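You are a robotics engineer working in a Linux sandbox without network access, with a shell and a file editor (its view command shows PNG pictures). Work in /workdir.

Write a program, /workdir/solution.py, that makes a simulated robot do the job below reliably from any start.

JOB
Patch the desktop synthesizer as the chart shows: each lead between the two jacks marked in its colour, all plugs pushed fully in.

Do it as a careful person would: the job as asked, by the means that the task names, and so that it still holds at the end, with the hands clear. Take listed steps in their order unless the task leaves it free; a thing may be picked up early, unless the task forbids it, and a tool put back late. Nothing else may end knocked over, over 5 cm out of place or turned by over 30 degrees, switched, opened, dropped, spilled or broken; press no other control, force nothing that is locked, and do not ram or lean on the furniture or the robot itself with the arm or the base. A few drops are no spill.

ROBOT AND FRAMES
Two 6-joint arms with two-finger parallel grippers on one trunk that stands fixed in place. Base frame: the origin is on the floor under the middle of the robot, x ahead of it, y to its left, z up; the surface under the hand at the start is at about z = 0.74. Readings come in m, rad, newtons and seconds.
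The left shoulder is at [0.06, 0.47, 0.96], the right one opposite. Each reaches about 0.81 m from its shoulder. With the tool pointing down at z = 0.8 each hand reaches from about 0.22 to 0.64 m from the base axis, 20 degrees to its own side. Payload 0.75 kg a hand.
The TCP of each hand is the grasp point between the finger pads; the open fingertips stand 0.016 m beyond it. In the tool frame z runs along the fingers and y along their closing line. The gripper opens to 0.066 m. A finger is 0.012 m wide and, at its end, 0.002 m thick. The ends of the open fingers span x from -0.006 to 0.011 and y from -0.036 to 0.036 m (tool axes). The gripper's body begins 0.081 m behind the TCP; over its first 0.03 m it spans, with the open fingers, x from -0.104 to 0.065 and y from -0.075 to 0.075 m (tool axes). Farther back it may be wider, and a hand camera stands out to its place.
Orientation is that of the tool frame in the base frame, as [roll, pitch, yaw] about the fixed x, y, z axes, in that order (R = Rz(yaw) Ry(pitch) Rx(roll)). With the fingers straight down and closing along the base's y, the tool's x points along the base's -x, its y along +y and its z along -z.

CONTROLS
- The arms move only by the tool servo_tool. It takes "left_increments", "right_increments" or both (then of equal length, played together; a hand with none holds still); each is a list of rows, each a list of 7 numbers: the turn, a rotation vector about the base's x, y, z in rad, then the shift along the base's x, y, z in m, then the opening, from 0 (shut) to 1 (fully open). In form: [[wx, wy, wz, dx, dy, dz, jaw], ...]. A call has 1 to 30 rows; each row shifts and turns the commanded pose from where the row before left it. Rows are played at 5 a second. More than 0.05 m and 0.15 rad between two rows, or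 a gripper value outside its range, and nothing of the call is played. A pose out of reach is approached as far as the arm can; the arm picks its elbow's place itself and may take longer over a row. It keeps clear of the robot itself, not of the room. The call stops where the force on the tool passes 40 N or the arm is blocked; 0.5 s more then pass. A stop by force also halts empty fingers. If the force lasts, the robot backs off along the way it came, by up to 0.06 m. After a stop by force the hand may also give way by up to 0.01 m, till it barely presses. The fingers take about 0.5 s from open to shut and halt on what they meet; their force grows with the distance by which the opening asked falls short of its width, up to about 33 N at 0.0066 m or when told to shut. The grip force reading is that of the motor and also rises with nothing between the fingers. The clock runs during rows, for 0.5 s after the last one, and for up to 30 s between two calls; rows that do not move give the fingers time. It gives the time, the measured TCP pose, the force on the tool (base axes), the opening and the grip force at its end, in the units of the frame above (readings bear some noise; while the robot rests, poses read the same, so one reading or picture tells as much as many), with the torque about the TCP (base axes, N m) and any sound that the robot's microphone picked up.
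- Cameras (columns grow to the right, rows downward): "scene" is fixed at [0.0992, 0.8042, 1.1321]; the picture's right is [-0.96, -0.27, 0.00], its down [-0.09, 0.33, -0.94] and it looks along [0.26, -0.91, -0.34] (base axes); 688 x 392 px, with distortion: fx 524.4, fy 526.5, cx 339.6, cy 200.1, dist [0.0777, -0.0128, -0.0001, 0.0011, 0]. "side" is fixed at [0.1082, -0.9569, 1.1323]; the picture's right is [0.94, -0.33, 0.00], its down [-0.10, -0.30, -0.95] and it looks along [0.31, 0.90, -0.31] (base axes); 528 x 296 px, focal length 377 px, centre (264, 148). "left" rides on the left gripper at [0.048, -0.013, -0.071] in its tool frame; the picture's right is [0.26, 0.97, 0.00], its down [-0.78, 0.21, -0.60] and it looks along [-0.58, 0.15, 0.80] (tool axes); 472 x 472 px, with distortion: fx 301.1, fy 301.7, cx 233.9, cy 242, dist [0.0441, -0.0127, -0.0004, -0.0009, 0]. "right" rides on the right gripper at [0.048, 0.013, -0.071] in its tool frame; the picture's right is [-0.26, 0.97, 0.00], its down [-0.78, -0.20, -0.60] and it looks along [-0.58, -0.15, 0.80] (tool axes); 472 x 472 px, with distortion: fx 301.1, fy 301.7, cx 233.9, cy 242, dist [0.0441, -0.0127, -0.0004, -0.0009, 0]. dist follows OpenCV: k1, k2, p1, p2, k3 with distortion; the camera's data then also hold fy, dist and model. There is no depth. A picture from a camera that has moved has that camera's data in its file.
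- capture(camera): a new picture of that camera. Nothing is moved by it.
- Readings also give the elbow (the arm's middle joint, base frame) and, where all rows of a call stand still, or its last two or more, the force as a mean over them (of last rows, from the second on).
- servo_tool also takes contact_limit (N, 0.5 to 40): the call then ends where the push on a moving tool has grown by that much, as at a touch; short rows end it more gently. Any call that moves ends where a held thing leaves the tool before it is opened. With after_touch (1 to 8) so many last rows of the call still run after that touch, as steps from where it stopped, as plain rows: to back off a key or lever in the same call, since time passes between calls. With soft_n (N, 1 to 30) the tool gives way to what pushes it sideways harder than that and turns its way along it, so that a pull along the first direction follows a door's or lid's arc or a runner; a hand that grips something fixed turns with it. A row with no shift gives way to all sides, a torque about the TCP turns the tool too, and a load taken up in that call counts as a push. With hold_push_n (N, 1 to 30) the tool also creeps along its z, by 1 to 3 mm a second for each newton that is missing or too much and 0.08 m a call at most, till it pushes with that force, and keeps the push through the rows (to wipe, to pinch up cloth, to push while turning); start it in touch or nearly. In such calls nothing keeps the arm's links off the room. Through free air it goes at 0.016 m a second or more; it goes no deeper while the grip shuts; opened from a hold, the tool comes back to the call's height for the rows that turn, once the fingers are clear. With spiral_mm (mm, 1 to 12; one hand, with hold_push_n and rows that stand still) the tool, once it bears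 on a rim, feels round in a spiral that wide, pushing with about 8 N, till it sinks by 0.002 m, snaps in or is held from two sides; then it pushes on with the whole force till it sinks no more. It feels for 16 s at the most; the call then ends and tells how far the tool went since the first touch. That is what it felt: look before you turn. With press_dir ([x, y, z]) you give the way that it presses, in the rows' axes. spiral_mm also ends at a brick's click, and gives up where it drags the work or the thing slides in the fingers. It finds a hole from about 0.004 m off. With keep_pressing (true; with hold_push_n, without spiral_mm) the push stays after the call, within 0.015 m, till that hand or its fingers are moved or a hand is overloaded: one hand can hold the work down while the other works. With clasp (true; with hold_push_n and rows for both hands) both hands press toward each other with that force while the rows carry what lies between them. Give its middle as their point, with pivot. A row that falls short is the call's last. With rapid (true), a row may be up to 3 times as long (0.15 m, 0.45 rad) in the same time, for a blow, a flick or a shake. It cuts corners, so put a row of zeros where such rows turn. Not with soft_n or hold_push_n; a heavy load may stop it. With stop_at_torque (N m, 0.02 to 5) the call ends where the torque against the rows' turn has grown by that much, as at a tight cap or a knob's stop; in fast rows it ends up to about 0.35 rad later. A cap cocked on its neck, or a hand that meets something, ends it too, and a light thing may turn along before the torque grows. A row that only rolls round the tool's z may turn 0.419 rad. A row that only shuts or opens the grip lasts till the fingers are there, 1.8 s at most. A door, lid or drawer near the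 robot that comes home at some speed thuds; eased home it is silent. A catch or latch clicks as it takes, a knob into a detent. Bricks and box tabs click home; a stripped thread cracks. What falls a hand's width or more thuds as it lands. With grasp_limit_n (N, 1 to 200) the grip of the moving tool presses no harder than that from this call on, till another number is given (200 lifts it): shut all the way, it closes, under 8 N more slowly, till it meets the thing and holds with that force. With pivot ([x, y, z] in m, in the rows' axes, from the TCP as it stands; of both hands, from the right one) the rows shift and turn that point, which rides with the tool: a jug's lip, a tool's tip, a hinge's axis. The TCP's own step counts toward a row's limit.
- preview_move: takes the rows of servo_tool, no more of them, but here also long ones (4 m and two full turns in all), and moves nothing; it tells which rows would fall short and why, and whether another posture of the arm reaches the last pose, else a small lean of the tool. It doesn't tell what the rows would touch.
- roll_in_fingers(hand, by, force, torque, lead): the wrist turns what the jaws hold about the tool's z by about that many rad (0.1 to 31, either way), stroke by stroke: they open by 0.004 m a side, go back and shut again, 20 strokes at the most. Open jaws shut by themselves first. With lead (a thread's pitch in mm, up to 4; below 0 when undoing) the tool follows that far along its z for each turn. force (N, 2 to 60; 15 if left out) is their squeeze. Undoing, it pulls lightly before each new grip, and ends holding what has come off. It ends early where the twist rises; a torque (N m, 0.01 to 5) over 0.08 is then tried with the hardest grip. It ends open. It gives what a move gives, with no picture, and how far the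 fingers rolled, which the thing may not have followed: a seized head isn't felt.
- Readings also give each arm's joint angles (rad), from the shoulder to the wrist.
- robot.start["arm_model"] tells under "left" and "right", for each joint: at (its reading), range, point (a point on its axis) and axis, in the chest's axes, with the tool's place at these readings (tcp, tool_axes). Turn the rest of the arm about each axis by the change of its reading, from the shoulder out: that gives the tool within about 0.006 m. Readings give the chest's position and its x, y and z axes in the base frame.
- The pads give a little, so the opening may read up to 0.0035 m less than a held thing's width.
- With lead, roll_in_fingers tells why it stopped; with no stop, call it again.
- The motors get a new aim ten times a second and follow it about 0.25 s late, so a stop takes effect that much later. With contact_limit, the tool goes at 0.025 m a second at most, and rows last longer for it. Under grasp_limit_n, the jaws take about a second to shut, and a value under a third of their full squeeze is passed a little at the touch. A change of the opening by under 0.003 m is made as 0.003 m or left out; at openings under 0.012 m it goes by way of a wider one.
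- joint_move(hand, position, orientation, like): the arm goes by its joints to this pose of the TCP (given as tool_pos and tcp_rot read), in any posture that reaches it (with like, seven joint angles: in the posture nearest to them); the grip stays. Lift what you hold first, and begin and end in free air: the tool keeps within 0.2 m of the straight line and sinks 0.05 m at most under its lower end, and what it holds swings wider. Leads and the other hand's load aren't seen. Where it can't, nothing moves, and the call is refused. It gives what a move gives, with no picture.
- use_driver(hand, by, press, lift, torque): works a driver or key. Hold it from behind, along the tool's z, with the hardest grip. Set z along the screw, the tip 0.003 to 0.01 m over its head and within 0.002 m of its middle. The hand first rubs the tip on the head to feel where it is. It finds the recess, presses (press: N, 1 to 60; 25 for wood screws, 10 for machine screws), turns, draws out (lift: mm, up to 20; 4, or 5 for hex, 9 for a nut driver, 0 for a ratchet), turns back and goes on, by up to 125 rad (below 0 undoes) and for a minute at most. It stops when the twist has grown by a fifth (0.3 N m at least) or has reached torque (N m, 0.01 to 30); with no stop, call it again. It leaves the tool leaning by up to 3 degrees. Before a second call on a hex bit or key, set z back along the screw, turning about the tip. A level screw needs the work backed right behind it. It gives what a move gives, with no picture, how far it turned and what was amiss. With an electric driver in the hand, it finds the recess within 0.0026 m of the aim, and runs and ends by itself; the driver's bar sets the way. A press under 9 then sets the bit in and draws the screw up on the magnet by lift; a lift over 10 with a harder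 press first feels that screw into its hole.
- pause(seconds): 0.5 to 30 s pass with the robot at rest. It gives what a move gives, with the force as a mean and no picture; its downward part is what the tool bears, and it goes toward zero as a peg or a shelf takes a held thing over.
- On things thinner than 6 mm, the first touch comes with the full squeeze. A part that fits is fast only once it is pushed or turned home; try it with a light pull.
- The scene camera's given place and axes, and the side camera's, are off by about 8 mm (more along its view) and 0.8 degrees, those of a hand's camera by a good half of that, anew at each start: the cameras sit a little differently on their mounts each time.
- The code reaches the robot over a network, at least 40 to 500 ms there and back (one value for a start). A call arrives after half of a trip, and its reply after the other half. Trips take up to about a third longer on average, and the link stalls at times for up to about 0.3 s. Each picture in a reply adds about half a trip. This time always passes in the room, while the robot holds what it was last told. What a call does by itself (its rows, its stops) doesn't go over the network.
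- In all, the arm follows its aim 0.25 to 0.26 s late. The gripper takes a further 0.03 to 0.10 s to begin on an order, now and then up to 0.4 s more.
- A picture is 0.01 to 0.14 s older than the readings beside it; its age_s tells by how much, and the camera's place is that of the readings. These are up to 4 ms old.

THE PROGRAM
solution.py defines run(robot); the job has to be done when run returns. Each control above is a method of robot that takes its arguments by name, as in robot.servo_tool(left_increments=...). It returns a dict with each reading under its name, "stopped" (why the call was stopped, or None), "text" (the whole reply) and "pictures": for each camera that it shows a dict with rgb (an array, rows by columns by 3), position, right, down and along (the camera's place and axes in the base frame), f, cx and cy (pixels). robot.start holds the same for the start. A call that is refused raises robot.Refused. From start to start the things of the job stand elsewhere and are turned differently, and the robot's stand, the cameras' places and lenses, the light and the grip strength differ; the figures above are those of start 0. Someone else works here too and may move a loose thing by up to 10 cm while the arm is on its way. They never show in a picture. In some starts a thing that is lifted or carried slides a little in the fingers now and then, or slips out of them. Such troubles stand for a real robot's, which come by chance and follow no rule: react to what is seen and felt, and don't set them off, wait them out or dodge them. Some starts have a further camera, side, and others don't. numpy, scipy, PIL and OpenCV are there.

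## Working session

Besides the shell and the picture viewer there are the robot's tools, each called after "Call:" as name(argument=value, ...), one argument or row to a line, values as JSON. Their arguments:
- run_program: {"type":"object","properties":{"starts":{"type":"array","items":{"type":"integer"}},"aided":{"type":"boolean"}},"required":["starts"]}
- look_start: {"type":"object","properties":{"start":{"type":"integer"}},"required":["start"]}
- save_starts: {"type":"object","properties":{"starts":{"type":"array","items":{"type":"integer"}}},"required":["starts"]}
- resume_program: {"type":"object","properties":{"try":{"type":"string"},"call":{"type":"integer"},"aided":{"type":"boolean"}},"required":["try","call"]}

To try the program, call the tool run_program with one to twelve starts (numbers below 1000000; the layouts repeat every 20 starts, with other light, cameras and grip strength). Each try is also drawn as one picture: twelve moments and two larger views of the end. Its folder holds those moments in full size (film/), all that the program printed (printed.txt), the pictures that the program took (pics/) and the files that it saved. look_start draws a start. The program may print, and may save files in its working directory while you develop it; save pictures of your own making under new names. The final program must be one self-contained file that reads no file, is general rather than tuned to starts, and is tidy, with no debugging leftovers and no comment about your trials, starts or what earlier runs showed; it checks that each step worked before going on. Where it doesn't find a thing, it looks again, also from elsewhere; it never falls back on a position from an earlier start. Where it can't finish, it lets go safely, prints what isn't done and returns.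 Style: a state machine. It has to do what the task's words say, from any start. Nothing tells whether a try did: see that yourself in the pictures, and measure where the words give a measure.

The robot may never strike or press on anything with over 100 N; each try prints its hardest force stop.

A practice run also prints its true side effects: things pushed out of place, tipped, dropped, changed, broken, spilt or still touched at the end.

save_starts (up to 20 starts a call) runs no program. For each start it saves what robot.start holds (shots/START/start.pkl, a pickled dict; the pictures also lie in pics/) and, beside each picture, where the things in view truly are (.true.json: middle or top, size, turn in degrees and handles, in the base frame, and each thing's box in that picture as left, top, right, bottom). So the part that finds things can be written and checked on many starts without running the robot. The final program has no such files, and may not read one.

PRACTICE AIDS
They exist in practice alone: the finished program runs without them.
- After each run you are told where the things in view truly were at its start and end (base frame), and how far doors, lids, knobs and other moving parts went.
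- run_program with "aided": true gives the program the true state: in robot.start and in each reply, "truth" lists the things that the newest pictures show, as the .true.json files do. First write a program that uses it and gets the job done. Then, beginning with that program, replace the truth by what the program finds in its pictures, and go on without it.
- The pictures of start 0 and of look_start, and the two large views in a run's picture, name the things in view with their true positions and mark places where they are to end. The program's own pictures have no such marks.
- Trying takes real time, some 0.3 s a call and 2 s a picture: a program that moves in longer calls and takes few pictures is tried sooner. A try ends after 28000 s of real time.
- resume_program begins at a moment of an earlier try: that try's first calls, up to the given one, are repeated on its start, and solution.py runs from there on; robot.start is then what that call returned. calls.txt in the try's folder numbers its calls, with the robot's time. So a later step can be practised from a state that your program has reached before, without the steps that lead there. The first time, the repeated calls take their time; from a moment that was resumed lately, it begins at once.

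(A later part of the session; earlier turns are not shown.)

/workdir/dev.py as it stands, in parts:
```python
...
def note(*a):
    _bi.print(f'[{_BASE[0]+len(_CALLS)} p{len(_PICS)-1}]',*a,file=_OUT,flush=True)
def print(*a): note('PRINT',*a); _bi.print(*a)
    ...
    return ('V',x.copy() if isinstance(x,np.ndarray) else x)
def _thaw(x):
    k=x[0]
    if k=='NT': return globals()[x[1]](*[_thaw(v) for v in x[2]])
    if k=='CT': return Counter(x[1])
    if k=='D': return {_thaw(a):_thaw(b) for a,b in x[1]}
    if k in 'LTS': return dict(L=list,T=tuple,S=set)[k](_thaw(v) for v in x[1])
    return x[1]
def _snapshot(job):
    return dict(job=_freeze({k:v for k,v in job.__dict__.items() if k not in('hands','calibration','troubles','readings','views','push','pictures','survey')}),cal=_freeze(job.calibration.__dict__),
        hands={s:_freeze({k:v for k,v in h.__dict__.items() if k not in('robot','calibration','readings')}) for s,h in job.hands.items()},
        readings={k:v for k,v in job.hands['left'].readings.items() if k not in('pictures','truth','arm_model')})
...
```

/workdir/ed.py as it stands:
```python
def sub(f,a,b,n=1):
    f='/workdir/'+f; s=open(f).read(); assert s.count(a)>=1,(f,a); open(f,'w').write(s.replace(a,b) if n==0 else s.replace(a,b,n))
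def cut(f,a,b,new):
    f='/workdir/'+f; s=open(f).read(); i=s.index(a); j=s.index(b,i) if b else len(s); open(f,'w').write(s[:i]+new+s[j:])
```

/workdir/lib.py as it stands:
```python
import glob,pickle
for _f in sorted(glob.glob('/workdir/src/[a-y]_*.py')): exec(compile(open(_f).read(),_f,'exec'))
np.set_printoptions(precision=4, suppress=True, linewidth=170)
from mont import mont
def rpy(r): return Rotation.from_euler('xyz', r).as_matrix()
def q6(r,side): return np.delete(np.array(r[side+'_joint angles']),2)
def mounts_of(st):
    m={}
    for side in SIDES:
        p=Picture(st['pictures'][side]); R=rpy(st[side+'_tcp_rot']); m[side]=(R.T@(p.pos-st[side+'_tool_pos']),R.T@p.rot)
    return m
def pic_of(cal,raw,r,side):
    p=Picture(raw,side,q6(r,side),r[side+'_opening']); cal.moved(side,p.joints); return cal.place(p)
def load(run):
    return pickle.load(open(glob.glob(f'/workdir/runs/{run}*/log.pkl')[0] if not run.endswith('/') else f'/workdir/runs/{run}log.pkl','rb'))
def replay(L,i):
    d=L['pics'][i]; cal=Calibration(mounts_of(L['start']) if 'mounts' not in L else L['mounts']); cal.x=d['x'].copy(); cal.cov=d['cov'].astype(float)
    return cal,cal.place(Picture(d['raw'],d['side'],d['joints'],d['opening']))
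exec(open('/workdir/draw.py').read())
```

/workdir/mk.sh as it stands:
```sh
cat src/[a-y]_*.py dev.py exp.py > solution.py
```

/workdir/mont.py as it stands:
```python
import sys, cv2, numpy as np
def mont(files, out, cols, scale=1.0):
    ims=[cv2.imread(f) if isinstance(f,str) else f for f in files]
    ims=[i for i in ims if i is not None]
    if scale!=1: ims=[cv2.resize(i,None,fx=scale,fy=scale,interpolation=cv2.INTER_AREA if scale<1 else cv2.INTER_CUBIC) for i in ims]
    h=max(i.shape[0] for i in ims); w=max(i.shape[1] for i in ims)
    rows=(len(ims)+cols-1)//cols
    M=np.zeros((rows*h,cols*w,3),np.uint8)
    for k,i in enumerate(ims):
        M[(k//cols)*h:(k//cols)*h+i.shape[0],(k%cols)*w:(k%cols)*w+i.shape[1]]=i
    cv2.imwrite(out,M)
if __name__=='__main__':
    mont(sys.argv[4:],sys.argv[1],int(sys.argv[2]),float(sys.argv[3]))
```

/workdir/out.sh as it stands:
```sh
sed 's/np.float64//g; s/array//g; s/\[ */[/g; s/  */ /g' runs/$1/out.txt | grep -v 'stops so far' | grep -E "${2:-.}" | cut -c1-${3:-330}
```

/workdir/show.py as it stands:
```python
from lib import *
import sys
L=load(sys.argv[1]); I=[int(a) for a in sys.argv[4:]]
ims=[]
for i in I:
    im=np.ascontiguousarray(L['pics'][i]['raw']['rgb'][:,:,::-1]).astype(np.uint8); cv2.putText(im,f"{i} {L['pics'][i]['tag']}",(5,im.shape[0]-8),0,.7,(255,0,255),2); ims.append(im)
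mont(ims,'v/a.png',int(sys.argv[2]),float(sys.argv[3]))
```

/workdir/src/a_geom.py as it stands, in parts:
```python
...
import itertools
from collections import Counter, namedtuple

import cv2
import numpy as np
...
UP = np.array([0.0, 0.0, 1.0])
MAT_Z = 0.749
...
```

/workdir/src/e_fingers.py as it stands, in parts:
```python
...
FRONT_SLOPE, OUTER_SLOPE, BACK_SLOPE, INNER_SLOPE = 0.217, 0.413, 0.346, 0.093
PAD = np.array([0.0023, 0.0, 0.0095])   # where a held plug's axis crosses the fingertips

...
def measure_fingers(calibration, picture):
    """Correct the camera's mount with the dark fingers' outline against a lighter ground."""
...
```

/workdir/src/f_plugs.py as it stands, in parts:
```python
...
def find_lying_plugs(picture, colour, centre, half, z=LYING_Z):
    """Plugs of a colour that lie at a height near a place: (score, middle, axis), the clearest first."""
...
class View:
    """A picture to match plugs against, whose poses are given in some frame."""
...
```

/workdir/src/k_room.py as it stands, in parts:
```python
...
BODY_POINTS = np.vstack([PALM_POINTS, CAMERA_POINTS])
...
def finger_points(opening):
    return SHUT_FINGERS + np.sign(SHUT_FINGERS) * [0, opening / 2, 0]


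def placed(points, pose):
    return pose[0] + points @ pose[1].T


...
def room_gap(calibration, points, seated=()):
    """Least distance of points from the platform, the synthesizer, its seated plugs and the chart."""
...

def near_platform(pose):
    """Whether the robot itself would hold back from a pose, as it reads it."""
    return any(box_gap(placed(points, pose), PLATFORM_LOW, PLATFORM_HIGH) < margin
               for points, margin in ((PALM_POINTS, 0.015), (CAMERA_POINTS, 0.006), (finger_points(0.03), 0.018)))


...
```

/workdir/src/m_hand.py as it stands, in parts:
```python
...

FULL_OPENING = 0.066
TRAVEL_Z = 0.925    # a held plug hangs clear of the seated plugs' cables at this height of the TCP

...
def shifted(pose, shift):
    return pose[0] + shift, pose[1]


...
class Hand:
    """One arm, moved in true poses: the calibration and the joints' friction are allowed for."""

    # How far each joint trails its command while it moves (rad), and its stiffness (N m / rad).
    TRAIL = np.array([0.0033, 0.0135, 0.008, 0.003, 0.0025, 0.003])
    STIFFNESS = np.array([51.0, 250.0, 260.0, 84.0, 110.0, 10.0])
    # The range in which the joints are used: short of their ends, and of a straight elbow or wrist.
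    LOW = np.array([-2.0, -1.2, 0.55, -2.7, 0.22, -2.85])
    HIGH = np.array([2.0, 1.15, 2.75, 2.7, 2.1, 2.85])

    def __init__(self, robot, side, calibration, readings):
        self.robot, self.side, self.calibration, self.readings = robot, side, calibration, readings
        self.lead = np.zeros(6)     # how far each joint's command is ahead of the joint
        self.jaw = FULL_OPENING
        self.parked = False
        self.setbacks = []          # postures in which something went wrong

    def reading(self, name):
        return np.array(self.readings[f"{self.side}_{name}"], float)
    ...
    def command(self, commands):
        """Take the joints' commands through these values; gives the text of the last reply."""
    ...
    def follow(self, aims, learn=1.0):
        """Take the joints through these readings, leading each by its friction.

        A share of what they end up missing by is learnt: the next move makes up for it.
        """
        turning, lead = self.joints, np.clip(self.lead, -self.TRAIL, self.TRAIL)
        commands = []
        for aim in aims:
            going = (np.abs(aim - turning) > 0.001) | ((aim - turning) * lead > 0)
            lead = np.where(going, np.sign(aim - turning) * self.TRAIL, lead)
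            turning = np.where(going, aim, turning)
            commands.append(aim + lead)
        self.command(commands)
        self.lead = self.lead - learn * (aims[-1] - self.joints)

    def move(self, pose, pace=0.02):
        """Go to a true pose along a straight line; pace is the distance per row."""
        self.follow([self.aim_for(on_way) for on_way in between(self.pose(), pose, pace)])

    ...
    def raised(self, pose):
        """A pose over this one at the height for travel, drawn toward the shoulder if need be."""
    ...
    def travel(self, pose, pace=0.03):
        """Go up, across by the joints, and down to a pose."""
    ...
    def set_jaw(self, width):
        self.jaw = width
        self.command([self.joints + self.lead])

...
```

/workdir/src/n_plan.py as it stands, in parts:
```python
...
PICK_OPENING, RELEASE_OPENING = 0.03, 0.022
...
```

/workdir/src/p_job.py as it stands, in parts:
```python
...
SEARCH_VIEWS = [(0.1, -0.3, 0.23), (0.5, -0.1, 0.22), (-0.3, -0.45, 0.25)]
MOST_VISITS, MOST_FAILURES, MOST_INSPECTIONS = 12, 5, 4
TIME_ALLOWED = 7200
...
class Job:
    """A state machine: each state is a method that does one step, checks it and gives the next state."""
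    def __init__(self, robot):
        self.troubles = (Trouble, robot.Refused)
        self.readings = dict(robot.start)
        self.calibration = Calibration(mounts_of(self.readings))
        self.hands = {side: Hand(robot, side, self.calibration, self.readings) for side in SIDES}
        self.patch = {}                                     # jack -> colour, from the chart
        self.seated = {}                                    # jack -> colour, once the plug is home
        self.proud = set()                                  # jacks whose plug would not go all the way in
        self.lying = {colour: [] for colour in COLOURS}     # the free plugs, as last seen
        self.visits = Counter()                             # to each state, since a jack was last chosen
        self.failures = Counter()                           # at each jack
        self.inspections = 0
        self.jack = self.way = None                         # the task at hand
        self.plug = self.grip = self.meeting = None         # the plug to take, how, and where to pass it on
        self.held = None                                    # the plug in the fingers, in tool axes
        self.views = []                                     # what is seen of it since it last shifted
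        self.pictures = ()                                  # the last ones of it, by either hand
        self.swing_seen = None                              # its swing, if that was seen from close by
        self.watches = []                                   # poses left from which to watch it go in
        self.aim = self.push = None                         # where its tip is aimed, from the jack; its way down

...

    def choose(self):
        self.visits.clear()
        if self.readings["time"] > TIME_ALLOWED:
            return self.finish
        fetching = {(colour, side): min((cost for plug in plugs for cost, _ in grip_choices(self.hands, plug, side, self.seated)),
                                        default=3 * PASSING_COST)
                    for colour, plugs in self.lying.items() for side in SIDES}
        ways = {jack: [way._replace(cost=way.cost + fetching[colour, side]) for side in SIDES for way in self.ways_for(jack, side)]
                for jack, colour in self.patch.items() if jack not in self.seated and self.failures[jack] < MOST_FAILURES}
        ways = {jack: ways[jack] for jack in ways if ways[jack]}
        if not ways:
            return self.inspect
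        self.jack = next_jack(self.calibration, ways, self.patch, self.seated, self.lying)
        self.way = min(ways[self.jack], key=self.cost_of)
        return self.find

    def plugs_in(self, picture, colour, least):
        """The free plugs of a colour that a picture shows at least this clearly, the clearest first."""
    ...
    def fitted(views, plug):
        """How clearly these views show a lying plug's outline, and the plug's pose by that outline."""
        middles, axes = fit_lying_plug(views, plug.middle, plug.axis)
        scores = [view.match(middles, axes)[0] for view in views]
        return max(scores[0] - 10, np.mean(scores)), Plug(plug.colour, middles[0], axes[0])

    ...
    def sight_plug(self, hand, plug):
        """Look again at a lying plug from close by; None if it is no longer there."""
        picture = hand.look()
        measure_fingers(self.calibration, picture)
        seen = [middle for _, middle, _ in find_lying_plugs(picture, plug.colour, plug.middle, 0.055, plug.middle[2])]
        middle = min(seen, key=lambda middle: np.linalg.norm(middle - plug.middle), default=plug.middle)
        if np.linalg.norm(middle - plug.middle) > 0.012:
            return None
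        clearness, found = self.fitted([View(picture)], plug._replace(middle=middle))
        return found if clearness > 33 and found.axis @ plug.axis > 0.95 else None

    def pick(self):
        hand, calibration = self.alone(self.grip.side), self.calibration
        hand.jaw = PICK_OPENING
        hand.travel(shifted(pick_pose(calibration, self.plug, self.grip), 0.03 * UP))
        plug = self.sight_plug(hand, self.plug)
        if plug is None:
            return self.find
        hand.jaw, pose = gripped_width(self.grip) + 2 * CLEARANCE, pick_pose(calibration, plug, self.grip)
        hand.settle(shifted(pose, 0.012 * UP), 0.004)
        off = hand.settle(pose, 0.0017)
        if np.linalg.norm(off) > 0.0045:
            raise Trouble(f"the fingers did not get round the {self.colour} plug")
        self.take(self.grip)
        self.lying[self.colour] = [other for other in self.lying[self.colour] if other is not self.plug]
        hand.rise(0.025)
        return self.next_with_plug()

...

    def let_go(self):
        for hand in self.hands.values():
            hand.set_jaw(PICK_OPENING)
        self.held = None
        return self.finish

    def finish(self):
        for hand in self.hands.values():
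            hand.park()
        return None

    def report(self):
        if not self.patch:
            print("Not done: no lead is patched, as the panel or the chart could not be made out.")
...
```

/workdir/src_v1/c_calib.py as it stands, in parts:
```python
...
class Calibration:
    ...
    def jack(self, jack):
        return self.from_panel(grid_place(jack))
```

```bash
cd /workdir && python3 summ.py 024 2>&1 | cut -c1-1100; sh out.sh 024_start45 . 260 | tail -32
```

```text
024_start40 | wh51#3 l 10N! s-0.3 | wh32#13 ltw0.24 11N! s-0.3 | gr31#23 l 10N! s-0.5 | gr21#33 l 10N! s-0.2 | re11#43 l 10N! s-0.2 | re01#53 ltw0.12 9N! s-0.3 | ye41#63 r 20N! s-0.3 | ye02#73 rbar-1.25 F rbar-1.25 O O 9N! s-0.3 | or52#90 r 8N! s-0.3 | or42#100 r 10N! s-0.8 | bl30#110 r cwu L 12N! s2.3 | bl12#124 rpin1.57 O 28N! s-0.1 INSPECT || END 12 t 1007.5 real 1980 

024_start41 | re01#3 l 11N! s0.3 | re11#13 l 11N! s1.4 | ye41#23 r 12N! s-0.5 | ye02#33 rpin1.57 O 18N! s-0.1 | bl30#45 rpin1.57 O 9N! s0.4 | bl12#57 r 10N! s1.8 | gr31#67 l L 13N! s-0.7 | gr21#78 lpin1.85 O 10N! s0.9 | wh32#90 l cwu SWEEP u L 10N! s-0.1 | wh51#102 lpin-1.85 O cwu w u L 11N! s-0.4 | or52#116 r 18N! s-0.3 | or42#126 rtw-0.24 11N! s-0.1 INSPECT || END 12 t 1037.5 real 2033 

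024_start43 | re01#3 l 12N! s0.5 | re11#13 l 12N! s1.3 | ye41#23 r 11N! s-0.2 | ye02#33 rpin1.57 O 26N! s1.1 | bl30#45 r 11N! s1.2 | bl12#55 rtw-0.12 17N! s0.3 | gr21#65 l 13N! s-0.4 | gr31#75 ltw0.12 12N! s0.7 | wh51#85 l 12N! s-0.5 | wh32#95 ltw0.24 cwu SWEEP u L 8N! s-0.5 | or52#107 r 8N! s-0.4 | or42#117 r 11N! s-0.8 INSPECT || END 12 t 1069.4 real 2066 

024_start45 | re01#3 lpin1.85 O 10N! s-0.5 | re11#15 l 9N! s1.0 | ye41#25 r 10N! s-0.2 | ye02#35 rpin1.85 O 10N! s0.1 | bl30#47 r 15N! s0.9 | bl12#57 rtw-0.12 L 11N! s-0.6 | gr31#68 l 10N! s1.4 | gr21#78 ltw0.12 c <<358 p108 the left hand was held back: out of reach>> <<359 p108 the left hand was held back: out of reach>> <<360 p108 the left hand was held back: out of reach>> <<361 p108 the left hand was held back: out of reach>> <<362 p108 the left hand was held back: out of reach>> LET_GO <<366 p108 PRINT Not done: no green plug is in the jack of column 3, row 2.>> <<366 p108 PRINT Not done: no white plug is in the jack of column 4, row 3.>> <<366 p108 PRINT Not done: no orange plug is in the jack of column 5, row 3.>> <<366 p108 PRINT Not done: no white plug is in the jack of column 6, row 2.>> <<366 p108 PRINT Not done: no orange plug is in the jack of column 6, row 3.>> || END 7 t 649.1 real 1192 

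024_start46 | re01#3 l 9N! s0.8 | re11#13 l 10N! s1.0 | ye41#23 r L 9N! s0.1 | ye02#34 rpin1.85 O 9N! s-0.4 | bl30#46 rpin1.57 O 11N! s-0.1 | bl12#58 r L 13N! s0.4 | gr31#69 l L 11N! s1.0 | gr21#80 lpin1.85 O 16N! s0.4 | wh32#92 l cwu SWEEP u L 11N! s-0.3 | wh51#104 lpin1.85 O L 8N! s1.2 | or52#117 r 9N! s-0.4 | or42#127 r 20N! s0.2 INSPECT || END 12 t 1072.9 real 2019 

024_start49 | re01#3 l 11N! s0.8 | re11#13 l 11N! s0.7 | ye41#23 r 17N! s0.2 | ye02#33 rpin1.85 O 21N! s-0.2 | bl30#45 r 9N! s-0.0 | bl12#55 rtw-0.12 10N! s-0.4 | gr31#65 l 11N! s-0.4 | gr21#75 ltw0.24 cwu w u L L L 13N! s0.9 | wh32#89 l 12N! s1.8 | wh51#99 lpin1.85 O 8N! s1.7 | or52#111 r 18N! s-0.2 | or42#121 r 10N! s-0.5 INSPECT || END 12 t 953.5 real 2105 

024_start50 | re01#3 l 9N! s0.0 | re11#13 l 10N! s1.0 | ye41#23 r 9N! s-0.1 | ye02#33 rpin1.57 O 10N! s0.1 | bl30#45 r 9N! s1.0 | gr31#55 l 11N! s0.7 | gr21#65 ltw0.24 11N! s0.2 | bl12#75 rtw-0.12 10N! s0.1 | wh32#85 l cwu SWEEP u L 10N! s-0.9 | wh51#97 lpin1.85 O 9N! s-0.2 | or52#109 r 16N! s-0.4 | or42#119 r cwu w u L 13N! s-0.3 INSPECT || END 12 t 998.0 real 1935 

024_start51 | re11#3 l 11N! s-0.2 | re01#13 ltw0.12 11N! s-0.3 | ye41#23 r 9N! s-0.3 | ye02#33 rpin1.57 O 10N! s-0.2 | bl30#45 r 9N! s1.2 | bl12#55 rtw-0.12 7N! s0.2 | gr21#65 lpin1.85 O cwu w u L 18N! s0.3 | gr31#79 lpin1.57 O cwu w u L 8N! s-0.4 | wh32#93 lpin1.85 O L 18N! s1.5 | wh51#106 lpin1.57 O 9N! s-0.6 | or52#118 r 9N! s-0.3 | or42#128 rtw-0.12 12N! s-0.4 INSPECT || END 12 t 1142.6 real 2101 

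024_start53 | re01#3 lpin1.85 O 9N! s-0.2 | re11#15 l 12N! s1.1 | ye41#25 r 20N! s-0.2 | ye02#35 rpin1.57 O 11N! s0.1 | bl30#47 rbar1.25 O O cwu w u L 9N! s0.2 | bl12#63 rtw-0.12 L 10N! s0.2 | gr21#74 lpin1.85 O 21N! s-0.2 | gr31#86 lpin1.57 O cwu w u L 17N! s-0.0 | wh32#100 lpin1.85 O 8N! s1.7 | wh51#112 lpin1.57 O cwu w u L 25N! s0.2 | or52#126 r 23N! s0.3 | or42#136 r cwu SWEEP u L 18N! s0.2 INSPECT || END 12 t 1182.0 real 2577 

024_start55 | re01#3 l 15N! s1.5 | re11#13 l 16N! s1.3 | bl30#23 r 22N! s-0.1 | bl12#33 rpin1.57 O 11N! s1.5 | gr21#45 l 11N! s1.4 | gr31#55 ltw0.12 11N! s1.4 | wh51#65 l 13N! s0.3 | wh32#75 lpin1.85 O cwu SWEEP u L L 10N! s1.6 | ye41#90 r 9N! s0.9 | ye02#100 rpin1.85 O 9N! s-0.2 | or52#112 r 8N! s-0.0 | or42#122 r 8N! s1.4 INSPECT || END 12 t 971.6 real 2018 

024_start58 | re01#3 l 10N! s-0.0 | re11#13 l 19N! s-0.2 | ye41#23 r 11N! s-0.2 | ye02#33 rpin1.57 O 10N! s0.1 | bl30#45 r 10N! s0.1 | bl12#55 rtw-0.12 7N! s0.4 | gr31#65 lpin1.57 O cwu w u L 10N! s1.4 | gr21#79 lpin1.57 O 11N! s1.3 | wh32#91 lpin1.85 O cwu SWEEP u L 10N! s1.5 | wh51#105 lbar1.25 LAY F lpin-1.85 O cwu w u L 13N! s-0.1 | or52#123 r 9N! s-0.1 | or42#133 r 10N! s-0.3 INSPECT || END 12 t 1055.4 real 1976 

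024_start59 | re01#3 l 10N! s-0.4 | re11#13 l L L 11N! s1.2 | ye41#25 r 16N! s-0.4 | ye02#35 rpin1.85 O 11N! s-0.2 | bl30#47 r 10N! s1.3 | bl12#57 rtw-0.12 10N! s-0.4 | gr31#67 l 12N! s1.5 | gr21#77 ltw0.12 10N! s0.1 | wh32#87 lpin1.85 O 30N! s-0.2 | wh51#99 lbar1.25 LAY F lpin1.85 O cwu w u L L 15N! s-0.2 | or52#118 r 9N! s-0.3 | or42#128 r 8N! s-0.5 INSPECT || END 12 t 1037.6 real 2167 

[336 p103] push 1.4/1(0.3,0.2) 2.3/1(0.5,0.3) 2.4/2(0.5,0.3) 3.5/3(0.5,0.3) 4.0/4(0.5,0.1) 4.2/5(0.4,0.1) 7.5/4(0.4,0.1)
[336 p103] #75 press 
[341 p103] TEXT ['heard: snap']
[342 p103] push 8.1/6(0.5,0.4) 8.6/7(0.5,0.0) 9.1/9(0.3,0.2) 9.6/10(0.5,0.0) 13.6/10(0.5,0.2)!
[342 p103] #76 release 
[347 p105] standing (3, 1) 1.4 [45 38] 
[347 p105] #78 find green (2, 1) left az0.0 t615
[351 p107] lying [57, 46] [-38. 289. -38.] yaw141 dip-3 moved [0.7 -0.6 -1.9] 
[351 p107] #80 pick left at-0.005 sw0.86 tw0.12 for left az0.0
[353 p108] lying [73] [-39. 289. -38.] yaw141 dip-3 moved [0.5 -0.2 -0.1] 
[354 p108] settle [0.2 -0.8 0.1]
[355 p108] settle [-0.9 0.4 -0.1]
[356 p108] shut left 0.0106 [-8. 4.4 4.7]
[357 p108] #81 carry 
[358 p108] PRINT Trouble: the left hand was held back: out of reach
[358 p108] #82 recover 
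[359 p108] PRINT Trouble: the left hand was held back: out of reach
[359 p108] #83 recover 
[360 p108] PRINT Trouble: the left hand was held back: out of reach
[360 p108] #84 recover 
[361 p108] PRINT Trouble: the left hand was held back: out of reach
[361 p108] #85 recover 
[362 p108] PRINT Trouble: the left hand was held back: out of reach
[362 p108] #86 let_go 
[363 p108] TEXT ['heard: thud']
[364 p108] #87 finish 
[366 p108] PRINT Not done: no green plug is in the jack of column 3, row 2.
[366 p108] PRINT Not done: no white plug is in the jack of column 4, row 3.
[366 p108] PRINT Not done: no orange plug is in the jack of column 5, row 3.
[366 p108] PRINT Not done: no white plug is in the jack of column 6, row 2.
[366 p108] PRINT Not done: no orange plug is in the jack of column 6, row 3.
[366 p108] END 7 t 649.1 real 1192
```

```bash
cd /workdir && python3 - <<'E'
import pickle,numpy as np
np.set_printoptions(precision=3,suppress=True,linewidth=200)
L=pickle.load(open('runs/024_start45/log.pkl','rb'))
for i in range(355,366):
    n,k,r=L['calls'][i]
    rows=np.array(list(k.values())[0]) if n=='servo_tool' else None
    print(i+1,n,list(k)[0],None if rows is None else (len(rows),rows[:,:6].sum(0)),r.get('left_tool_pos'),r.get('left_tcp_rot'),r.get('left_joint angles'))
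    if i in(357,358,359,362): print('   ',[l for l in r['text'].split('\n') if not l.startswith(('right','chest','time'))])
print(np.array(L['calls'][357][1]['left_increments']))
E
```

```text
356 servo_tool left_increments (2, array([0., 0., 0., 0., 0., 0.])) [0.4253, 0.2479, 0.7628] [3.07, -0.757, 2.571] [0.578, 1.11, 0.0, 0.916, -0.07, 1.873, -0.016]
357 servo_tool left_increments (5, array([-0.004, -0.007,  0.001,  0.   , -0.001,  0.035])) [0.4252, 0.2484, 0.7848] [3.065, -0.759, 2.576] [0.578, 1.065, 0.0, 0.934, -0.073, 1.904, -0.016]
358 servo_tool left_increments (30, array([-0.38 , -1.679, -0.096,  0.016, -0.267,  0.103])) [0.4275, 0.2456, 0.9168] [3.059, -0.754, 2.592] [0.578, 0.887, 0.0, 0.824, -0.079, 2.187, -0.026]
    ['left_tool_pos: [0.4275, 0.2456, 0.9168]', 'left_tcp_rot: [3.059, -0.754, 2.592]', 'left_ft_force: [1.9, -1.9, -4.5]', 'left_moment: [-0.1, -0.13, 0.0]', 'left_opening: 0.0106', 'left_finger_force: 32.8', 'left_joint angles: [0.578, 0.887, 0.0, 0.824, -0.079, 2.187, -0.026]', 'left_elbow: [0.286, 0.323, 1.104]', 'left hand out of reach, approached as far as the arm can: row 9 (row 9: joint 5 at its end (1 is at the shoulder); short by 0.007 m and 0.0 rad)', "left joints allow a turn about the tool's z of: [2.967, -2.967]"]
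359 servo_tool left_increments (5, array([-0.009, -0.017,  0.003,  0.001, -0.001,  0.037])) [0.4278, 0.2454, 0.9253] [3.06, -0.739, 2.592] [0.578, 0.867, 0.0, 0.822, -0.079, 2.189, -0.026]
    ['left_tool_pos: [0.4278, 0.2454, 0.9253]', 'left_tcp_rot: [3.06, -0.739, 2.592]', 'left_ft_force: [7.6, -5.0, -3.1]', 'left_moment: [-0.08, -0.05, -0.05]', 'left_opening: 0.0106', 'left_finger_force: 33.3', 'left_joint angles: [0.578, 0.867, 0.0, 0.822, -0.079, 2.189, -0.026]', 'left_elbow: [0.2842, 0.3239, 1.1089]', 'left hand out of reach, approached as far as the arm can: row 1 (row 1: joint 5 at its end (1 is at the shoulder); short by 0.009 m and 0.0 rad)', "left joints allow a turn about the tool's z of: [2.967, -2.967]"]
360 servo_tool left_increments (5, array([-0.009, -0.017,  0.003,  0.001, -0.001,  0.038])) [0.4282, 0.2453, 0.9341] [3.061, -0.719, 2.592] [0.578, 0.848, 0.0, 0.824, -0.079, 2.19, -0.026]
    ['left_tool_pos: [0.4282, 0.2453, 0.9341]', 'left_tcp_rot: [3.061, -0.719, 2.592]', 'left_ft_force: [12.8, -8.8, -1.4]', 'left_moment: [0.06, 0.14, 0.04]', 'left_opening: 0.0106', 'left_finger_force: 32.6', 'left_joint angles: [0.578, 0.848, 0.0, 0.824, -0.079, 2.19, -0.026]', 'left_elbow: [0.2818, 0.3261, 1.1139]', 'left hand out of reach, approached as far as the arm can: row 1 (row 1: joint 5 at its end (1 is at the shoulder); short by 0.009 m and 0.0 rad)', "left joints allow a turn about the tool's z of: [2.967, -2.967]"]
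361 servo_tool left_increments (5, array([-0.009, -0.017,  0.004,  0.   , -0.001,  0.038])) [0.428, 0.2452, 0.9398] [3.061, -0.711, 2.592] [0.578, 0.836, 0.0, 0.824, -0.079, 2.194, -0.026]
362 servo_tool left_increments (5, array([-0.009, -0.017,  0.004,  0.   , -0.001,  0.038])) [0.4278, 0.2458, 0.9464] [3.057, -0.698, 2.594] [0.578, 0.82, 0.0, 0.824, -0.082, 2.197, -0.026]
363 servo_tool left_increments (2, array([0., 0., 0., 0., 0., 0.])) [0.4279, 0.246, 0.9476] [3.058, -0.696, 2.593] [0.578, 0.817, 0.0, 0.824, -0.08, 2.196, -0.026]
    ['left_tool_pos: [0.4279, 0.246, 0.9476]', 'left_tcp_rot: [3.058, -0.696, 2.593]', 'left_ft_force: [12.4, -8.4, -0.9]', 'left_mean force: [13.07, -8.29, -0.13]', 'left_moment: [0.05, 0.12, 0.02]', 'left_opening: 0.0297', 'left_finger_force: 0.0', 'left_joint angles: [0.578, 0.817, 0.0, 0.824, -0.08, 2.196, -0.026]', 'left_elbow: [0.277, 0.3282, 1.1219]', "left joints allow a turn about the tool's z of: [2.967, -2.967]", 'heard: thud']
364 servo_tool right_increments (2, array([0., 0., 0., 0., 0., 0.])) [0.4279, 0.246, 0.9478] [3.058, -0.695, 2.594] [0.578, 0.817, 0.0, 0.826, -0.08, 2.196, -0.026]
365 servo_tool left_increments (11, array([-0.372, -0.718,  0.205, -0.127,  0.139,  0.055])) [0.2999, 0.3849, 1.0145] [3.086, 0.134, 2.794] [0.389, -0.421, 0.0, 2.145, -0.065, 1.286, 0.059]
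366 servo_tool right_increments (4, array([ 0.038, -0.003, -0.021, -0.003,  0.   , -0.015])) [0.2998, 0.3849, 1.0144] [3.086, 0.134, 2.794] [0.389, -0.421, 0.0, 2.147, -0.065, 1.286, 0.059]
[[ 0.001 -0.001  0.001 -0.     0.     0.016  0.   ]
 [ 0.001 -0.     0.002 -0.    -0.     0.016  0.   ]
 [-0.008 -0.014  0.002  0.003 -0.002  0.018  0.   ]
 [ 0.    -0.     0.002 -0.     0.     0.016  0.   ]
 [ 0.    -0.     0.002 -0.     0.     0.016  0.   ]
 [ 0.    -0.     0.002 -0.    -0.     0.016  0.   ]
 [ 0.    -0.     0.002 -0.    -0.     0.016  0.   ]
 [ 0.    -0.     0.003 -0.    -0.     0.016  0.   ]
 [ 0.    -0.     0.003 -0.    -0.     0.016  0.   ]
 [ 0.037 -0.068  0.011  0.001 -0.006 -0.006  0.   ]
 [ 0.037 -0.068  0.011  0.001 -0.006 -0.006  0.   ]
 [ 0.019 -0.079  0.012  0.004 -0.006  0.006  0.   ]
 [ 0.019 -0.079  0.012  0.004 -0.006  0.006  0.   ]
 [ 0.043 -0.134  0.02   0.004 -0.01  -0.003  0.   ]
 [ 0.009 -0.073  0.008  0.003 -0.006  0.     0.   ]
 [ 0.009 -0.073  0.008  0.003 -0.006  0.     0.   ]
 [ 0.001 -0.073  0.006  0.003 -0.007  0.     0.   ]
 [ 0.001 -0.073  0.006  0.003 -0.007  0.     0.   ]
 [-0.014 -0.142  0.006  0.006 -0.016  0.     0.   ]
 [-0.029 -0.137  0.     0.005 -0.018  0.     0.   ]
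 [-0.043 -0.13  -0.006  0.004 -0.02   0.     0.   ]
 [-0.057 -0.122 -0.014  0.002 -0.022  0.     0.   ]
 [-0.069 -0.111 -0.021  0.    -0.023  0.     0.   ]
 [-0.057 -0.085 -0.03  -0.003 -0.024 -0.028  0.   ]
 [-0.056 -0.05  -0.019 -0.002 -0.014  0.011  0.   ]
 [-0.056 -0.05  -0.019 -0.002 -0.014  0.011  0.   ]
 [-0.095 -0.073 -0.046 -0.009 -0.027  0.007  0.   ]
 [-0.099 -0.057 -0.054 -0.013 -0.028  0.007  0.   ]
 [ 0.024  0.012 -0.002 -0.001  0.001 -0.031  0.   ]
 [-0.     0.001 -0.002 -0.    -0.    -0.015  0.   ]]
```

```bash
cd /workdir && python3 - <<'E'
import pickle,numpy as np,glob
np.set_printoptions(precision=3,suppress=True,linewidth=200)
L=pickle.load(open('runs/024_start45/log.pkl','rb'))
m=L['start']['arm_model']['left']; print(type(m), list(m) if isinstance(m,dict) else '')
for s in ('left','right'):
    m=L['start']['arm_model'][s]
    print([j['range'] for j in m['joints']])
for d in sorted(glob.glob('runs/024_*/')):
    L=pickle.load(open(d+'log.pkl','rb'))
    Q=np.array([np.delete(r[f'{s}_joint angles'],2) for n,k,r in L['calls'] if n=='servo_tool' for s in('left','right')])
    print(d[5:],Q.min(0),Q.max(0))
E
```

```text
<class 'dict'> ['at', 'range', 'point', 'axis', 'slides', 'tcp', 'tool_axes']Traceback (most recent call last):
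  File "<stdin>", line 7, in <module>
KeyError: 'joints'
```

```bash
cd /workdir && python3 - <<'E'
import pickle,numpy as np,glob
np.set_printoptions(precision=3,suppress=True,linewidth=200)
L=pickle.load(open('runs/024_start45/log.pkl','rb'))
for s in ('left','right'):
    print(L['start']['arm_model'][s]['range'])
for d in sorted(glob.glob('runs/024_*/')):
    L=pickle.load(open(d+'log.pkl','rb'))
    Q=np.array([np.delete(r[f'{s}_joint angles'],2) for n,k,r in L['calls'] if n=='servo_tool' for s in('left','right')])
    print(d[5:],Q.min(0),Q.max(0))
E
sh out.sh 024_start40 . 240 | awk '/find blue \(3, 0\)/{f=1} f{print} /standing/{if(f) exit}' | head -60; sh out.sh 024_start40 . 240 | awk '/find yellow \(0, 2\)/{f=1} f{print} /offer/{if(f) exit}' | head -60
```

```text
[[-3.05433, 3.05433], [-1.81514, 1.22173], [0.0, 0.0], [0.03491, 3.10669], [-3.05433, 3.05433], [-1.8326, 2.19911], [-3.05433, 3.05433]]
[[-3.05433, 3.05433], [-1.81514, 1.22173], [0.0, 0.0], [0.03491, 3.10669], [-3.05433, 3.05433], [-1.8326, 2.19911], [-3.05433, 3.05433]]
024_start40/ [-0.29  -0.483  0.496 -1.796  0.398 -2.73 ] [1.408 1.098 2.532 1.911 1.824 2.513]
024_start41/ [-0.283 -0.422  0.536 -1.749  0.36  -1.983] [1.518 1.077 2.323 1.874 1.894 2.501]
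024_start43/ [-0.171 -0.41   0.621 -1.553  0.443 -1.888] [1.494 0.97  2.47  1.656 1.829 2.339]
024_start45/ [-0.223 -0.429  0.66  -1.531  0.4   -2.255] [1.482 1.11  2.251 1.745 2.197 2.313]
024_start46/ [-0.192 -0.41   0.508 -1.618  0.422 -1.854] [1.477 1.082 2.321 1.482 1.962 2.368]
024_start49/ [-0.154 -0.442  0.616 -1.546  0.408 -1.84 ] [1.499 1.068 2.225 1.541 1.944 2.349]
024_start50/ [-0.316 -0.421  0.513 -1.703  0.517 -1.908] [1.475 1.086 2.332 1.838 1.845 2.475]
024_start51/ [-0.429 -0.422  0.576 -1.813  0.291 -1.689] [1.471 1.061 2.445 1.559 1.789 2.578]
024_start53/ [-0.3   -0.419  0.532 -1.695  0.271 -1.728] [1.435 1.063 2.187 1.623 1.998 2.285]
024_start55/ [-0.202 -0.415  0.531 -1.527  0.382 -1.778] [1.475 1.077 2.347 1.344 1.876 2.32 ]
024_start58/ [-0.255 -0.405  0.581 -1.557  0.353 -1.868] [1.503 1.031 2.222 1.74  1.855 2.358]
024_start59/ [-0.194 -0.415  0.592 -1.564  0.379 -1.813] [1.494 1.066 2.25  1.381 1.932 2.288]
[444 p137] #110 find blue (3, 0) right az1.8 t790
[448 p139] lying [75, 64] [-116. -368. -37.] yaw-178 dip3 moved [0.1 -0. -0.6] 
[448 p139] lying [69, 63] [-116. -333. -37.] yaw-178 dip3 moved [-0.1 0.1 -0.9] 
[448 p139] #112 pick right at-0.005 sw0.86 tw0.0 for right az1.8
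[450 p140] lying [70] [-116. -334. -37.] yaw-177 dip3 moved [0.5 -0.1 -0. ] 
[451 p140] settle [1.5 0.5 -0.4]
[452 p140] settle [0.8 0. 0.3]
[453 p140] shut right 0.0106 [-0.7 -0.8 2.4]
[454 p140] #113 carry 
[456 p140] #114 watch az1.8
[459 p142] meas 2+1+ [[27, 32]] 2 tip [1.5 3.9 9.2] tilt [-3.2 1.6] held 52.6 [-6. -3.3 -0.3] 
[459 p142] #115 line_up az1.8
[460 p142] #116 carry 
[463 p142] #117 watch az-0.1
[466 p144] meas 1+2+ [[28, 41], [28, 41]] 4 tip [1.5 -3.2 20.5] tilt [0.4 -2.2] held 52.6 [-5.9 -3.1 -0.4] 
[466 p144] #118 line_up az-0.1
[467 p144] settle [3.1 -1. 3.4]
[470 p144] settle [2.6 -1.4 2.2] [0.3 -1.5 -1.1] [-3.3 1.6 -2.8]
[472 p146] meas 1+1- [[33, 22], [32, 21]] 6 tip [-3.7 1.4 0. ] tilt [-0.2 0.2] held 52.5 [-6. -3.1 -0.4] 
[472 p146] #119 land 
[477 p148] meas 0-1- [[33, 21], [30, 23]] 6 tip [-2.3 2.2 -0. ] tilt [-0.3 -0.1] held 52.9 [-6. -3.1 -0.4] 
[478 p148] push -0.0/2(-2.3,1.9) 0.1/4(-2.1,2.1) -0.0/6(-2.1,2.2)
[478 p148] #120 land 
[485 p150] meas 1+1- [[31, 20], [28, 19]] 6 tip [0.1 0.3 -6.6] tilt [-0.2 0.4] held 53.0 [-6. -3.1 -0.4] 
[485 p150] push 0.5/2(-2.4,2.1) 1.7/3(-1.2,1.4) 3.2/3(-1.0,1.5) 4.0/5(-1.0,1.3) 6.6/5(-1.0,1.4)
[485 p150] #121 press 
[489 p150] TEXT ['heard: snap']
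[490 p150] push 8.1/6(-1.0,1.5) 9.1/9(-0.9,1.5) 9.9/11(-0.8,1.7) 12.2/12(-0.7,1.6)!
[490 p150] #122 release 
[495 p152] standing (3, 0) 2.3 [41 12] 
[295 p89] #73 find yellow (0, 2) right az0.5 t504
[299 p91] lying [80, 79] [-116. -178. -36.] yaw-174 dip3 moved [-0.2 0.7 -0.3] 
[299 p91] #75 pick right at-0.005 sw-1.25 tw0.0 for right az0.5
[302 p92] #76 find yellow (0, 2) right az0.5 t525
[307 p94] lying [85, 81] [-116. -179. -36.] yaw-173 dip2 moved [0.1 0.2 0.2] 
[307 p94] #78 pick right at-0.005 sw-1.25 tw0.0 for right az0.5
[310 p95] lying [43] [-107. -178. -35.] yaw-177 dip2 moved [-2.4 -2.4 1.4] 
[311 p95] settle [1.2 0.3 0.4]
[312 p95] settle [0.9 -0.7 -0.2]
[313 p95] shut right 0.0106 [-4.4 -3.5 3.9]
[314 p95] #79 offer 
```

```bash
cd /workdir && python3 show.py 024_start40/ 4 0.8 92 95 151 152; sh out.sh 024_start40 . 240 | awk '/#79 offer/{f=1} f{print} /carry/{if(f) exit}' | head -30
```

```text
[314 p95] #79 offer 
[314 p95] meeting axis [-0.73 0.66 0.19] 2.15 -90 [0.9 0.3 1.7 0.7 0.7 -2. ] [0.8 0.3 2. 1.5 0.8 -0.6]
[315 p95] #80 take_over 
[319 p97] meas 1+3- [[57]] 1 held -72.7 [-13.9 2.9 0.3] 
[322 p99] meas 1+5- [[54]] 1 held -72.5 [-13.9 2.6 -0.1] 
[323 p99] settle [1.6 -1.1 1.3]
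[324 p99] settle [0.1 -0. -0.6]
[325 p99] shut left 0.002 [-4.4 5.1 3. ]
[329 p101] meas 4-1+ [[55]] 1 held 121.1 [20.2 -0.3 -0.2] 
[331 p101] #81 offer 
[331 p101] meeting axis [-0.55 0.75 -0.38] 0.86 -75 [0.8 0.3 2.1 1.9 0.8 -1.6] [1. 0.3 1.7 0.3 0.7 1.5]
[332 p101] #82 take_over 
[336 p103] meas 3-2- [[61]] 1 held 121.2 [21. -0.3 -0.3] 
[339 p105] meas 3-3- [[63]] 1 held 121.2 [20.5 -0.2 -0.2] 
[340 p105] settle [-0.6 -0.5 0.3]
[341 p105] settle [-0.1 -0.8 0.4]
[342 p105] shut right 0.0106 [-3.6 -7. 0.9]
[346 p107] meas 1-3- [[70]] 1 held 50.1 [-6.5 -2. 0.4] 
[348 p107] #83 carry 
```

View /workdir/v/a.png

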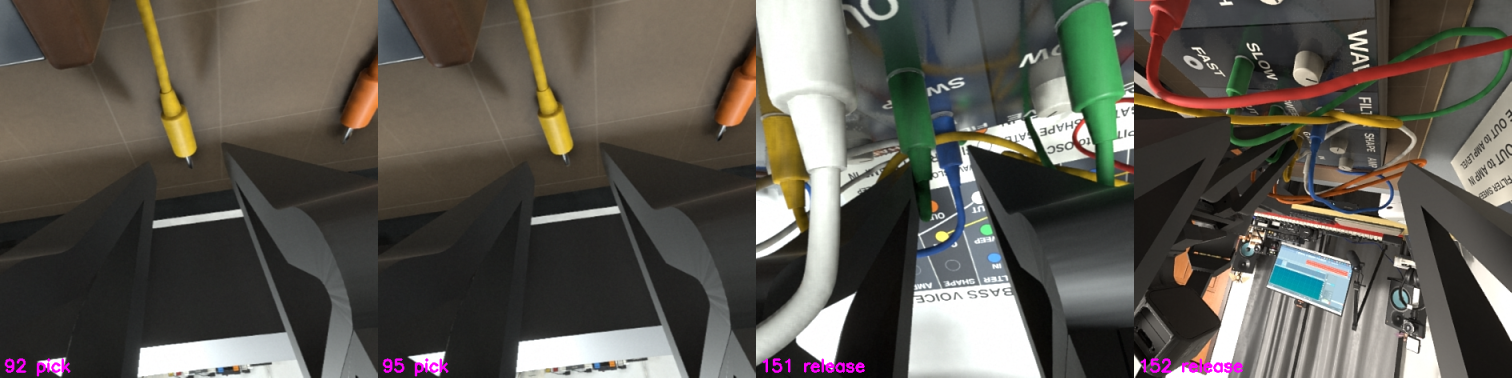

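```bash
cd /workdir && cat lib.py | head -60; python3 - <<'E'
from ed import *
sub('src/m_hand.py',"""    HIGH = np.array([2.0, 1.15, 2.75, 2.7, 2.1, 2.85])
""","""    HIGH = np.array([2.0, 1.15, 2.75, 2.7, 2.1, 2.85])
    STOPS = np.array([2.9, 1.18, 3.0, 2.92, 2.15, 2.92])    # on the way, no joint is taken farther than this either way
""")
sub('src/m_hand.py',"""        commands = []
        for aim in aims:""","""        aims, commands = np.clip(aims, -self.STOPS, self.STOPS), []
        for aim in aims:""")
cut('src/p_job.py',"""        seen = [middle for _, middle, _ in find_lying_plugs(picture, plug.colour""","""    def pick(self):""",
"""        seen = [middle for _, middle, _ in find_lying_plugs(picture, plug.colour, plug.middle, 0.055, plug.middle[2])]
        near = [middle for middle in seen if np.linalg.norm(middle - plug.middle) < 0.012]
        fits = [self.fitted([View(picture)], plug._replace(middle=middle)) for middle in [plug.middle] + near]
        clearness, found = max(fits, key=lambda fit: fit[0])
        return found if clearness > (48 if seen and not near else 33) and found.axis @ plug.axis > 0.95 else None

""")
sub('src/p_job.py',"""    def choose(self):
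        self.visits.clear()
""","""    def choose(self):
""")
sub('src/p_job.py',"""        self.way = min(ways[self.jack], key=self.cost_of)
        return self.find
""","""        self.way = min(ways[self.jack], key=self.cost_of)
        self.visits.clear()
        return self.find
""")
cut('src/p_job.py',"""    def let_go(self):""","""    def finish(self):""",'''    def let_go(self):
        """Nothing else has helped: lower what is held as far as there is room, and open the fingers."""
        self.emergencies += 1
        if self.held is not None:
            with suppress(*self.troubles):
                pose = self.hand.pose()
                self.hand.move(shifted(pose, -room_below(self.calibration, pose, self.seated) * UP), pace=0.01)
        self.held = None
        for hand in self.hands.values():
            hand.set_jaw(PICK_OPENING)
        return self.choose if self.patch and self.emergencies < MOST_EMERGENCIES else self.finish

''')
sub('src/p_job.py',"""MOST_VISITS, MOST_FAILURES, MOST_INSPECTIONS = 12, 5, 4""","""MOST_VISITS, MOST_FAILURES, MOST_INSPECTIONS, MOST_EMERGENCIES = 12, 5, 4, 3""")
sub('src/p_job.py',"""        self.inspections = 0
""","""        self.inspections = self.emergencies = 0
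""")
sub('src/a_geom.py',"""from collections import Counter, namedtuple
""","""from collections import Counter, namedtuple
from contextlib import suppress
""")
sub('src/k_room.py',"""def near_platform(pose):""",'''def room_below(calibration, pose, seated):
    """How far a hand that holds a plug can go straight down."""
    points, depth = placed(np.vstack([BODY_POINTS, finger_points(FULL_OPENING)]), pose), 0.0
    while min(room_gap(calibration, points - depth * UP, seated), points[:, 2].min() - depth - MAT_Z) > 0.04:
        depth += 0.005
    return depth


def near_platform(pose):''')
sub('src/m_hand.py',"""FULL_OPENING = 0.066
""","")
sub('src/e_fingers.py',"""PAD = np.array""","""FULL_OPENING = 0.066
PAD = np.array""")
E
sh mk.sh; python3 -c "import solution"; rm -f out.txt
```

```text
import glob,pickle
for _f in sorted(glob.glob('/workdir/src/[a-y]_*.py')): exec(compile(open(_f).read(),_f,'exec'))
np.set_printoptions(precision=4, suppress=True, linewidth=170)
from mont import mont
def rpy(r): return Rotation.from_euler('xyz', r).as_matrix()
def q6(r,side): return np.delete(np.array(r[side+'_joint angles']),2)
def mounts_of(st):
    m={}
    for side in SIDES:
        p=Picture(st['pictures'][side]); R=rpy(st[side+'_tcp_rot']); m[side]=(R.T@(p.pos-st[side+'_tool_pos']),R.T@p.rot)
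    return m
def pic_of(cal,raw,r,side):
    p=Picture(raw,side,q6(r,side),r[side+'_opening']); cal.moved(side,p.joints); return cal.place(p)
def load(run):
    return pickle.load(open(glob.glob(f'/workdir/runs/{run}*/log.pkl')[0] if not run.endswith('/') else f'/workdir/runs/{run}log.pkl','rb'))
def replay(L,i):
    d=L['pics'][i]; cal=Calibration(mounts_of(L['start']) if 'mounts' not in L else L['mounts']); cal.x=d['x'].copy(); cal.cov=d['cov'].astype(float)
    return cal,cal.place(Picture(d['raw'],d['side'],d['joints'],d['opening']))
exec(open('/workdir/draw.py').read())
```

```bash
cd /workdir && cat draw.py | head -40; cat > t60.py <<'E'
from lib import *
import sys
src=open('dev.py').read(); exec(src[src.index('def _thaw'):src.index('def _snapshot')])
for d in sorted(glob.glob('runs/024_*/')):
    L=load(d[5:]); out=[]
    for i,p in enumerate(L['pics']):
        if p['tag']!='pick': continue
        J=_thaw(L['states'][p['state']]['job']); cal,pic=replay(L,i); measure_fingers(cal,pic); plug=J['plug']
        seen=[m for _,m,_ in find_lying_plugs(pic,plug.colour,plug.middle,0.055,plug.middle[2])]
        near=[m for m in seen if np.linalg.norm(m-plug.middle)<0.012]
        fits=[Job.fitted([View(pic)],plug._replace(middle=m)) for m in [plug.middle]+near]
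        c,f=max(fits,key=lambda f:f[0]); mv=np.linalg.norm(f.middle-plug.middle)*1000
        if c<55 or mv>1.8 or not near or abs(fits[0][0]-fits[-1][0])>4: out.append(f"p{i} {plug.colour} sw{J['grip'].swing} {[int(x[0]) for x in fits]} seen{len(seen)} mv{mv:.1f}")
    print(d[5:],out,flush=True)
E
python3 t60.py
```

```text
def crop(P,centre,half_mm=32,size=260,outl=None,ring=None,gamma=.7):
    c=P.pixels(centre); h=half_mm/1000/np.linalg.norm(centre-P.pos)*301*1.05; sc=size/(2*h)
    M=np.array([[sc,0,size/2-c[0]*sc],[0,sc,size/2-c[1]*sc]]); im=cv2.warpAffine(((P.rgb[...,::-1]/255)**gamma*255).astype(np.uint8),M,(size,size),flags=cv2.INTER_CUBIC)
    def dots(p,col):
        for u in np.reshape(p,(-1,2))@M[:,:2].T+M[:,2]: cv2.circle(im,(int(round(u[0])),int(round(u[1]))),1,col,-1)
    if outl is not None: dots(P.pixels(plug_outline(outl[0][None],outl[1][None],P.pos)[0][0]),(255,255,0)); dots(P.pixels(outl[0]+PIN_TIP*outl[1]),(255,0,255))
    if ring is not None: dots(P.pixels(ring+RING_RADIUS*np.array([heading(a) for a in np.arange(0,6.28,.6)])),(0,255,255))
    return im
def thaw(x):
    k=x[0]
    if k=='NT': return globals()[x[1]](*[thaw(v) for v in x[2]])
    if k=='CT': return Counter(x[1])
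    if k=='D': return {thaw(a):thaw(b) for a,b in x[1]}
    if k in 'LTS': return dict(L=list,T=tuple,S=set)[k](thaw(v) for v in x[1])
    return x[1]
def state_of(L,i): return thaw(L['states'][L['pics'][i]['state']]['job'])
def pair_of(L,i):
    J=state_of(L,i); cal,B=replay(L,i+1); A=cal.place(replay(L,i)[1]); track_panel(cal,B,[j for j in JACKS if j not in J['seated']]); cal.place(A); return J,cal,A,B
024_start40/ ['p22 white sw0.86 [64, 72] seen1 mv0.7', 'p70 red sw0.86 [74, 75, 73, 36] seen3 mv0.8', 'p92 yellow sw-1.25 [67] seen1 mv0.9', 'p95 yellow sw-1.25 [70, 43] seen1 mv0.6']
024_start41/ ['p138 white sw-1.85 [66, 66] seen1 mv2.4']
024_start43/ []
024_start45/ ['p11 red sw1.85 [66, 67] seen1 mv2.0']
024_start46/ ['p111 green sw1.85 [72, 70] seen1 mv1.9', 'p164 orange sw0.86 [77, 72] seen1 mv0.8']
024_start49/ ['p73 blue sw0.86 [73, 76] seen1 mv2.0', 'p162 orange sw0.86 [82, 86] seen1 mv0.5']
024_start50/ ['p126 white sw1.85 [81, 74] seen1 mv1.8']
024_start51/ ['p136 white sw1.85 [82, 87] seen2 mv1.9', 'p155 white sw1.57 [85, 89] seen1 mv2.5']
024_start53/ ['p134 green sw1.57 [72, 71] seen1 mv2.0', 'p159 white sw1.85 [76, 83] seen1 mv2.8', 'p176 white sw1.57 [79, 83] seen1 mv3.1']
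024_start55/ ['p95 white sw1.85 [88, 77] seen1 mv0.7', 'p155 orange sw0.86 [85, 78] seen1 mv0.6']
024_start58/ ['p121 white sw1.85 [85, 80] seen1 mv0.7', 'p143 white sw-1.85 [84, 85] seen1 mv1.9']
024_start59/ []
```

```bash
cd /workdir && python3 - <<'E'
from ed import *
sub('src/p_job.py',"""        return found if clearness > (48 if seen and not near else 33) and found.axis @ plug.axis > 0.95 else None""",
"""        return found if clearness > 45 - 3 * self.failures[self.jack] and found.axis @ plug.axis > 0.95 else None""")
E
cat > exp_faults.py <<'E'

_DONE=set()
def _once(k):
    if k in _DONE: return False
    _DONE.add(k); note('PRINT FAULT',k); return True
def _loosen(h,w):
    h.jaw=w; h.command([h.joints+h.lead]); h.jaw=0.0; h.command([h.joints+h.lead])
_is_home=Job.is_home
def _ih(job,p,j):
    r=_is_home(job,p,j)
    return False if len(job.seated) in PLAN['nothome'] and _once(('nothome',len(job.seated))) else r
Job.is_home=_ih
PLAN=dict(nothome=(1,6),drop_over=(1,),drop_high=(2,7),slide_low=(4,),slide_high=(5,),skip=(11,))
def HALT(job,name):
    k=len(job.seated)
    if name=='watch' and k in PLAN['drop_over'] and _once(('drop_over',k)): _loosen(job.hand,0.03)
    if name in('carry','take_over') and k in PLAN['drop_high'] and _once(('drop_high',k)):
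        if name=='carry':
            h=job.hand; a=h.raised(h.pose()); h.travel(shifted(a,0.4*(job.calibration.jack(job.jack)-a[0])*[1,1,0]))
        _loosen(job.hand,0.03)
    if name=='land' and k in PLAN['slide_low'] and _once(('slide_low',k)): _loosen(job.hand,0.0122)
    if name=='watch' and k in PLAN['slide_high'] and _once(('slide_high',k)): _loosen(job.hand,0.0122)
    if name=='choose' and k in PLAN['skip'] and _once(('skip',k)):
        j=[j for j in job.patch if j not in job.seated][0]; job.seated[j]=job.patch[j]
    return False
E
cp exp_faults.py exp.py; sh mk.sh; python3 -c "import solution"; rm -f out.txt
```

```text
(no output)
```

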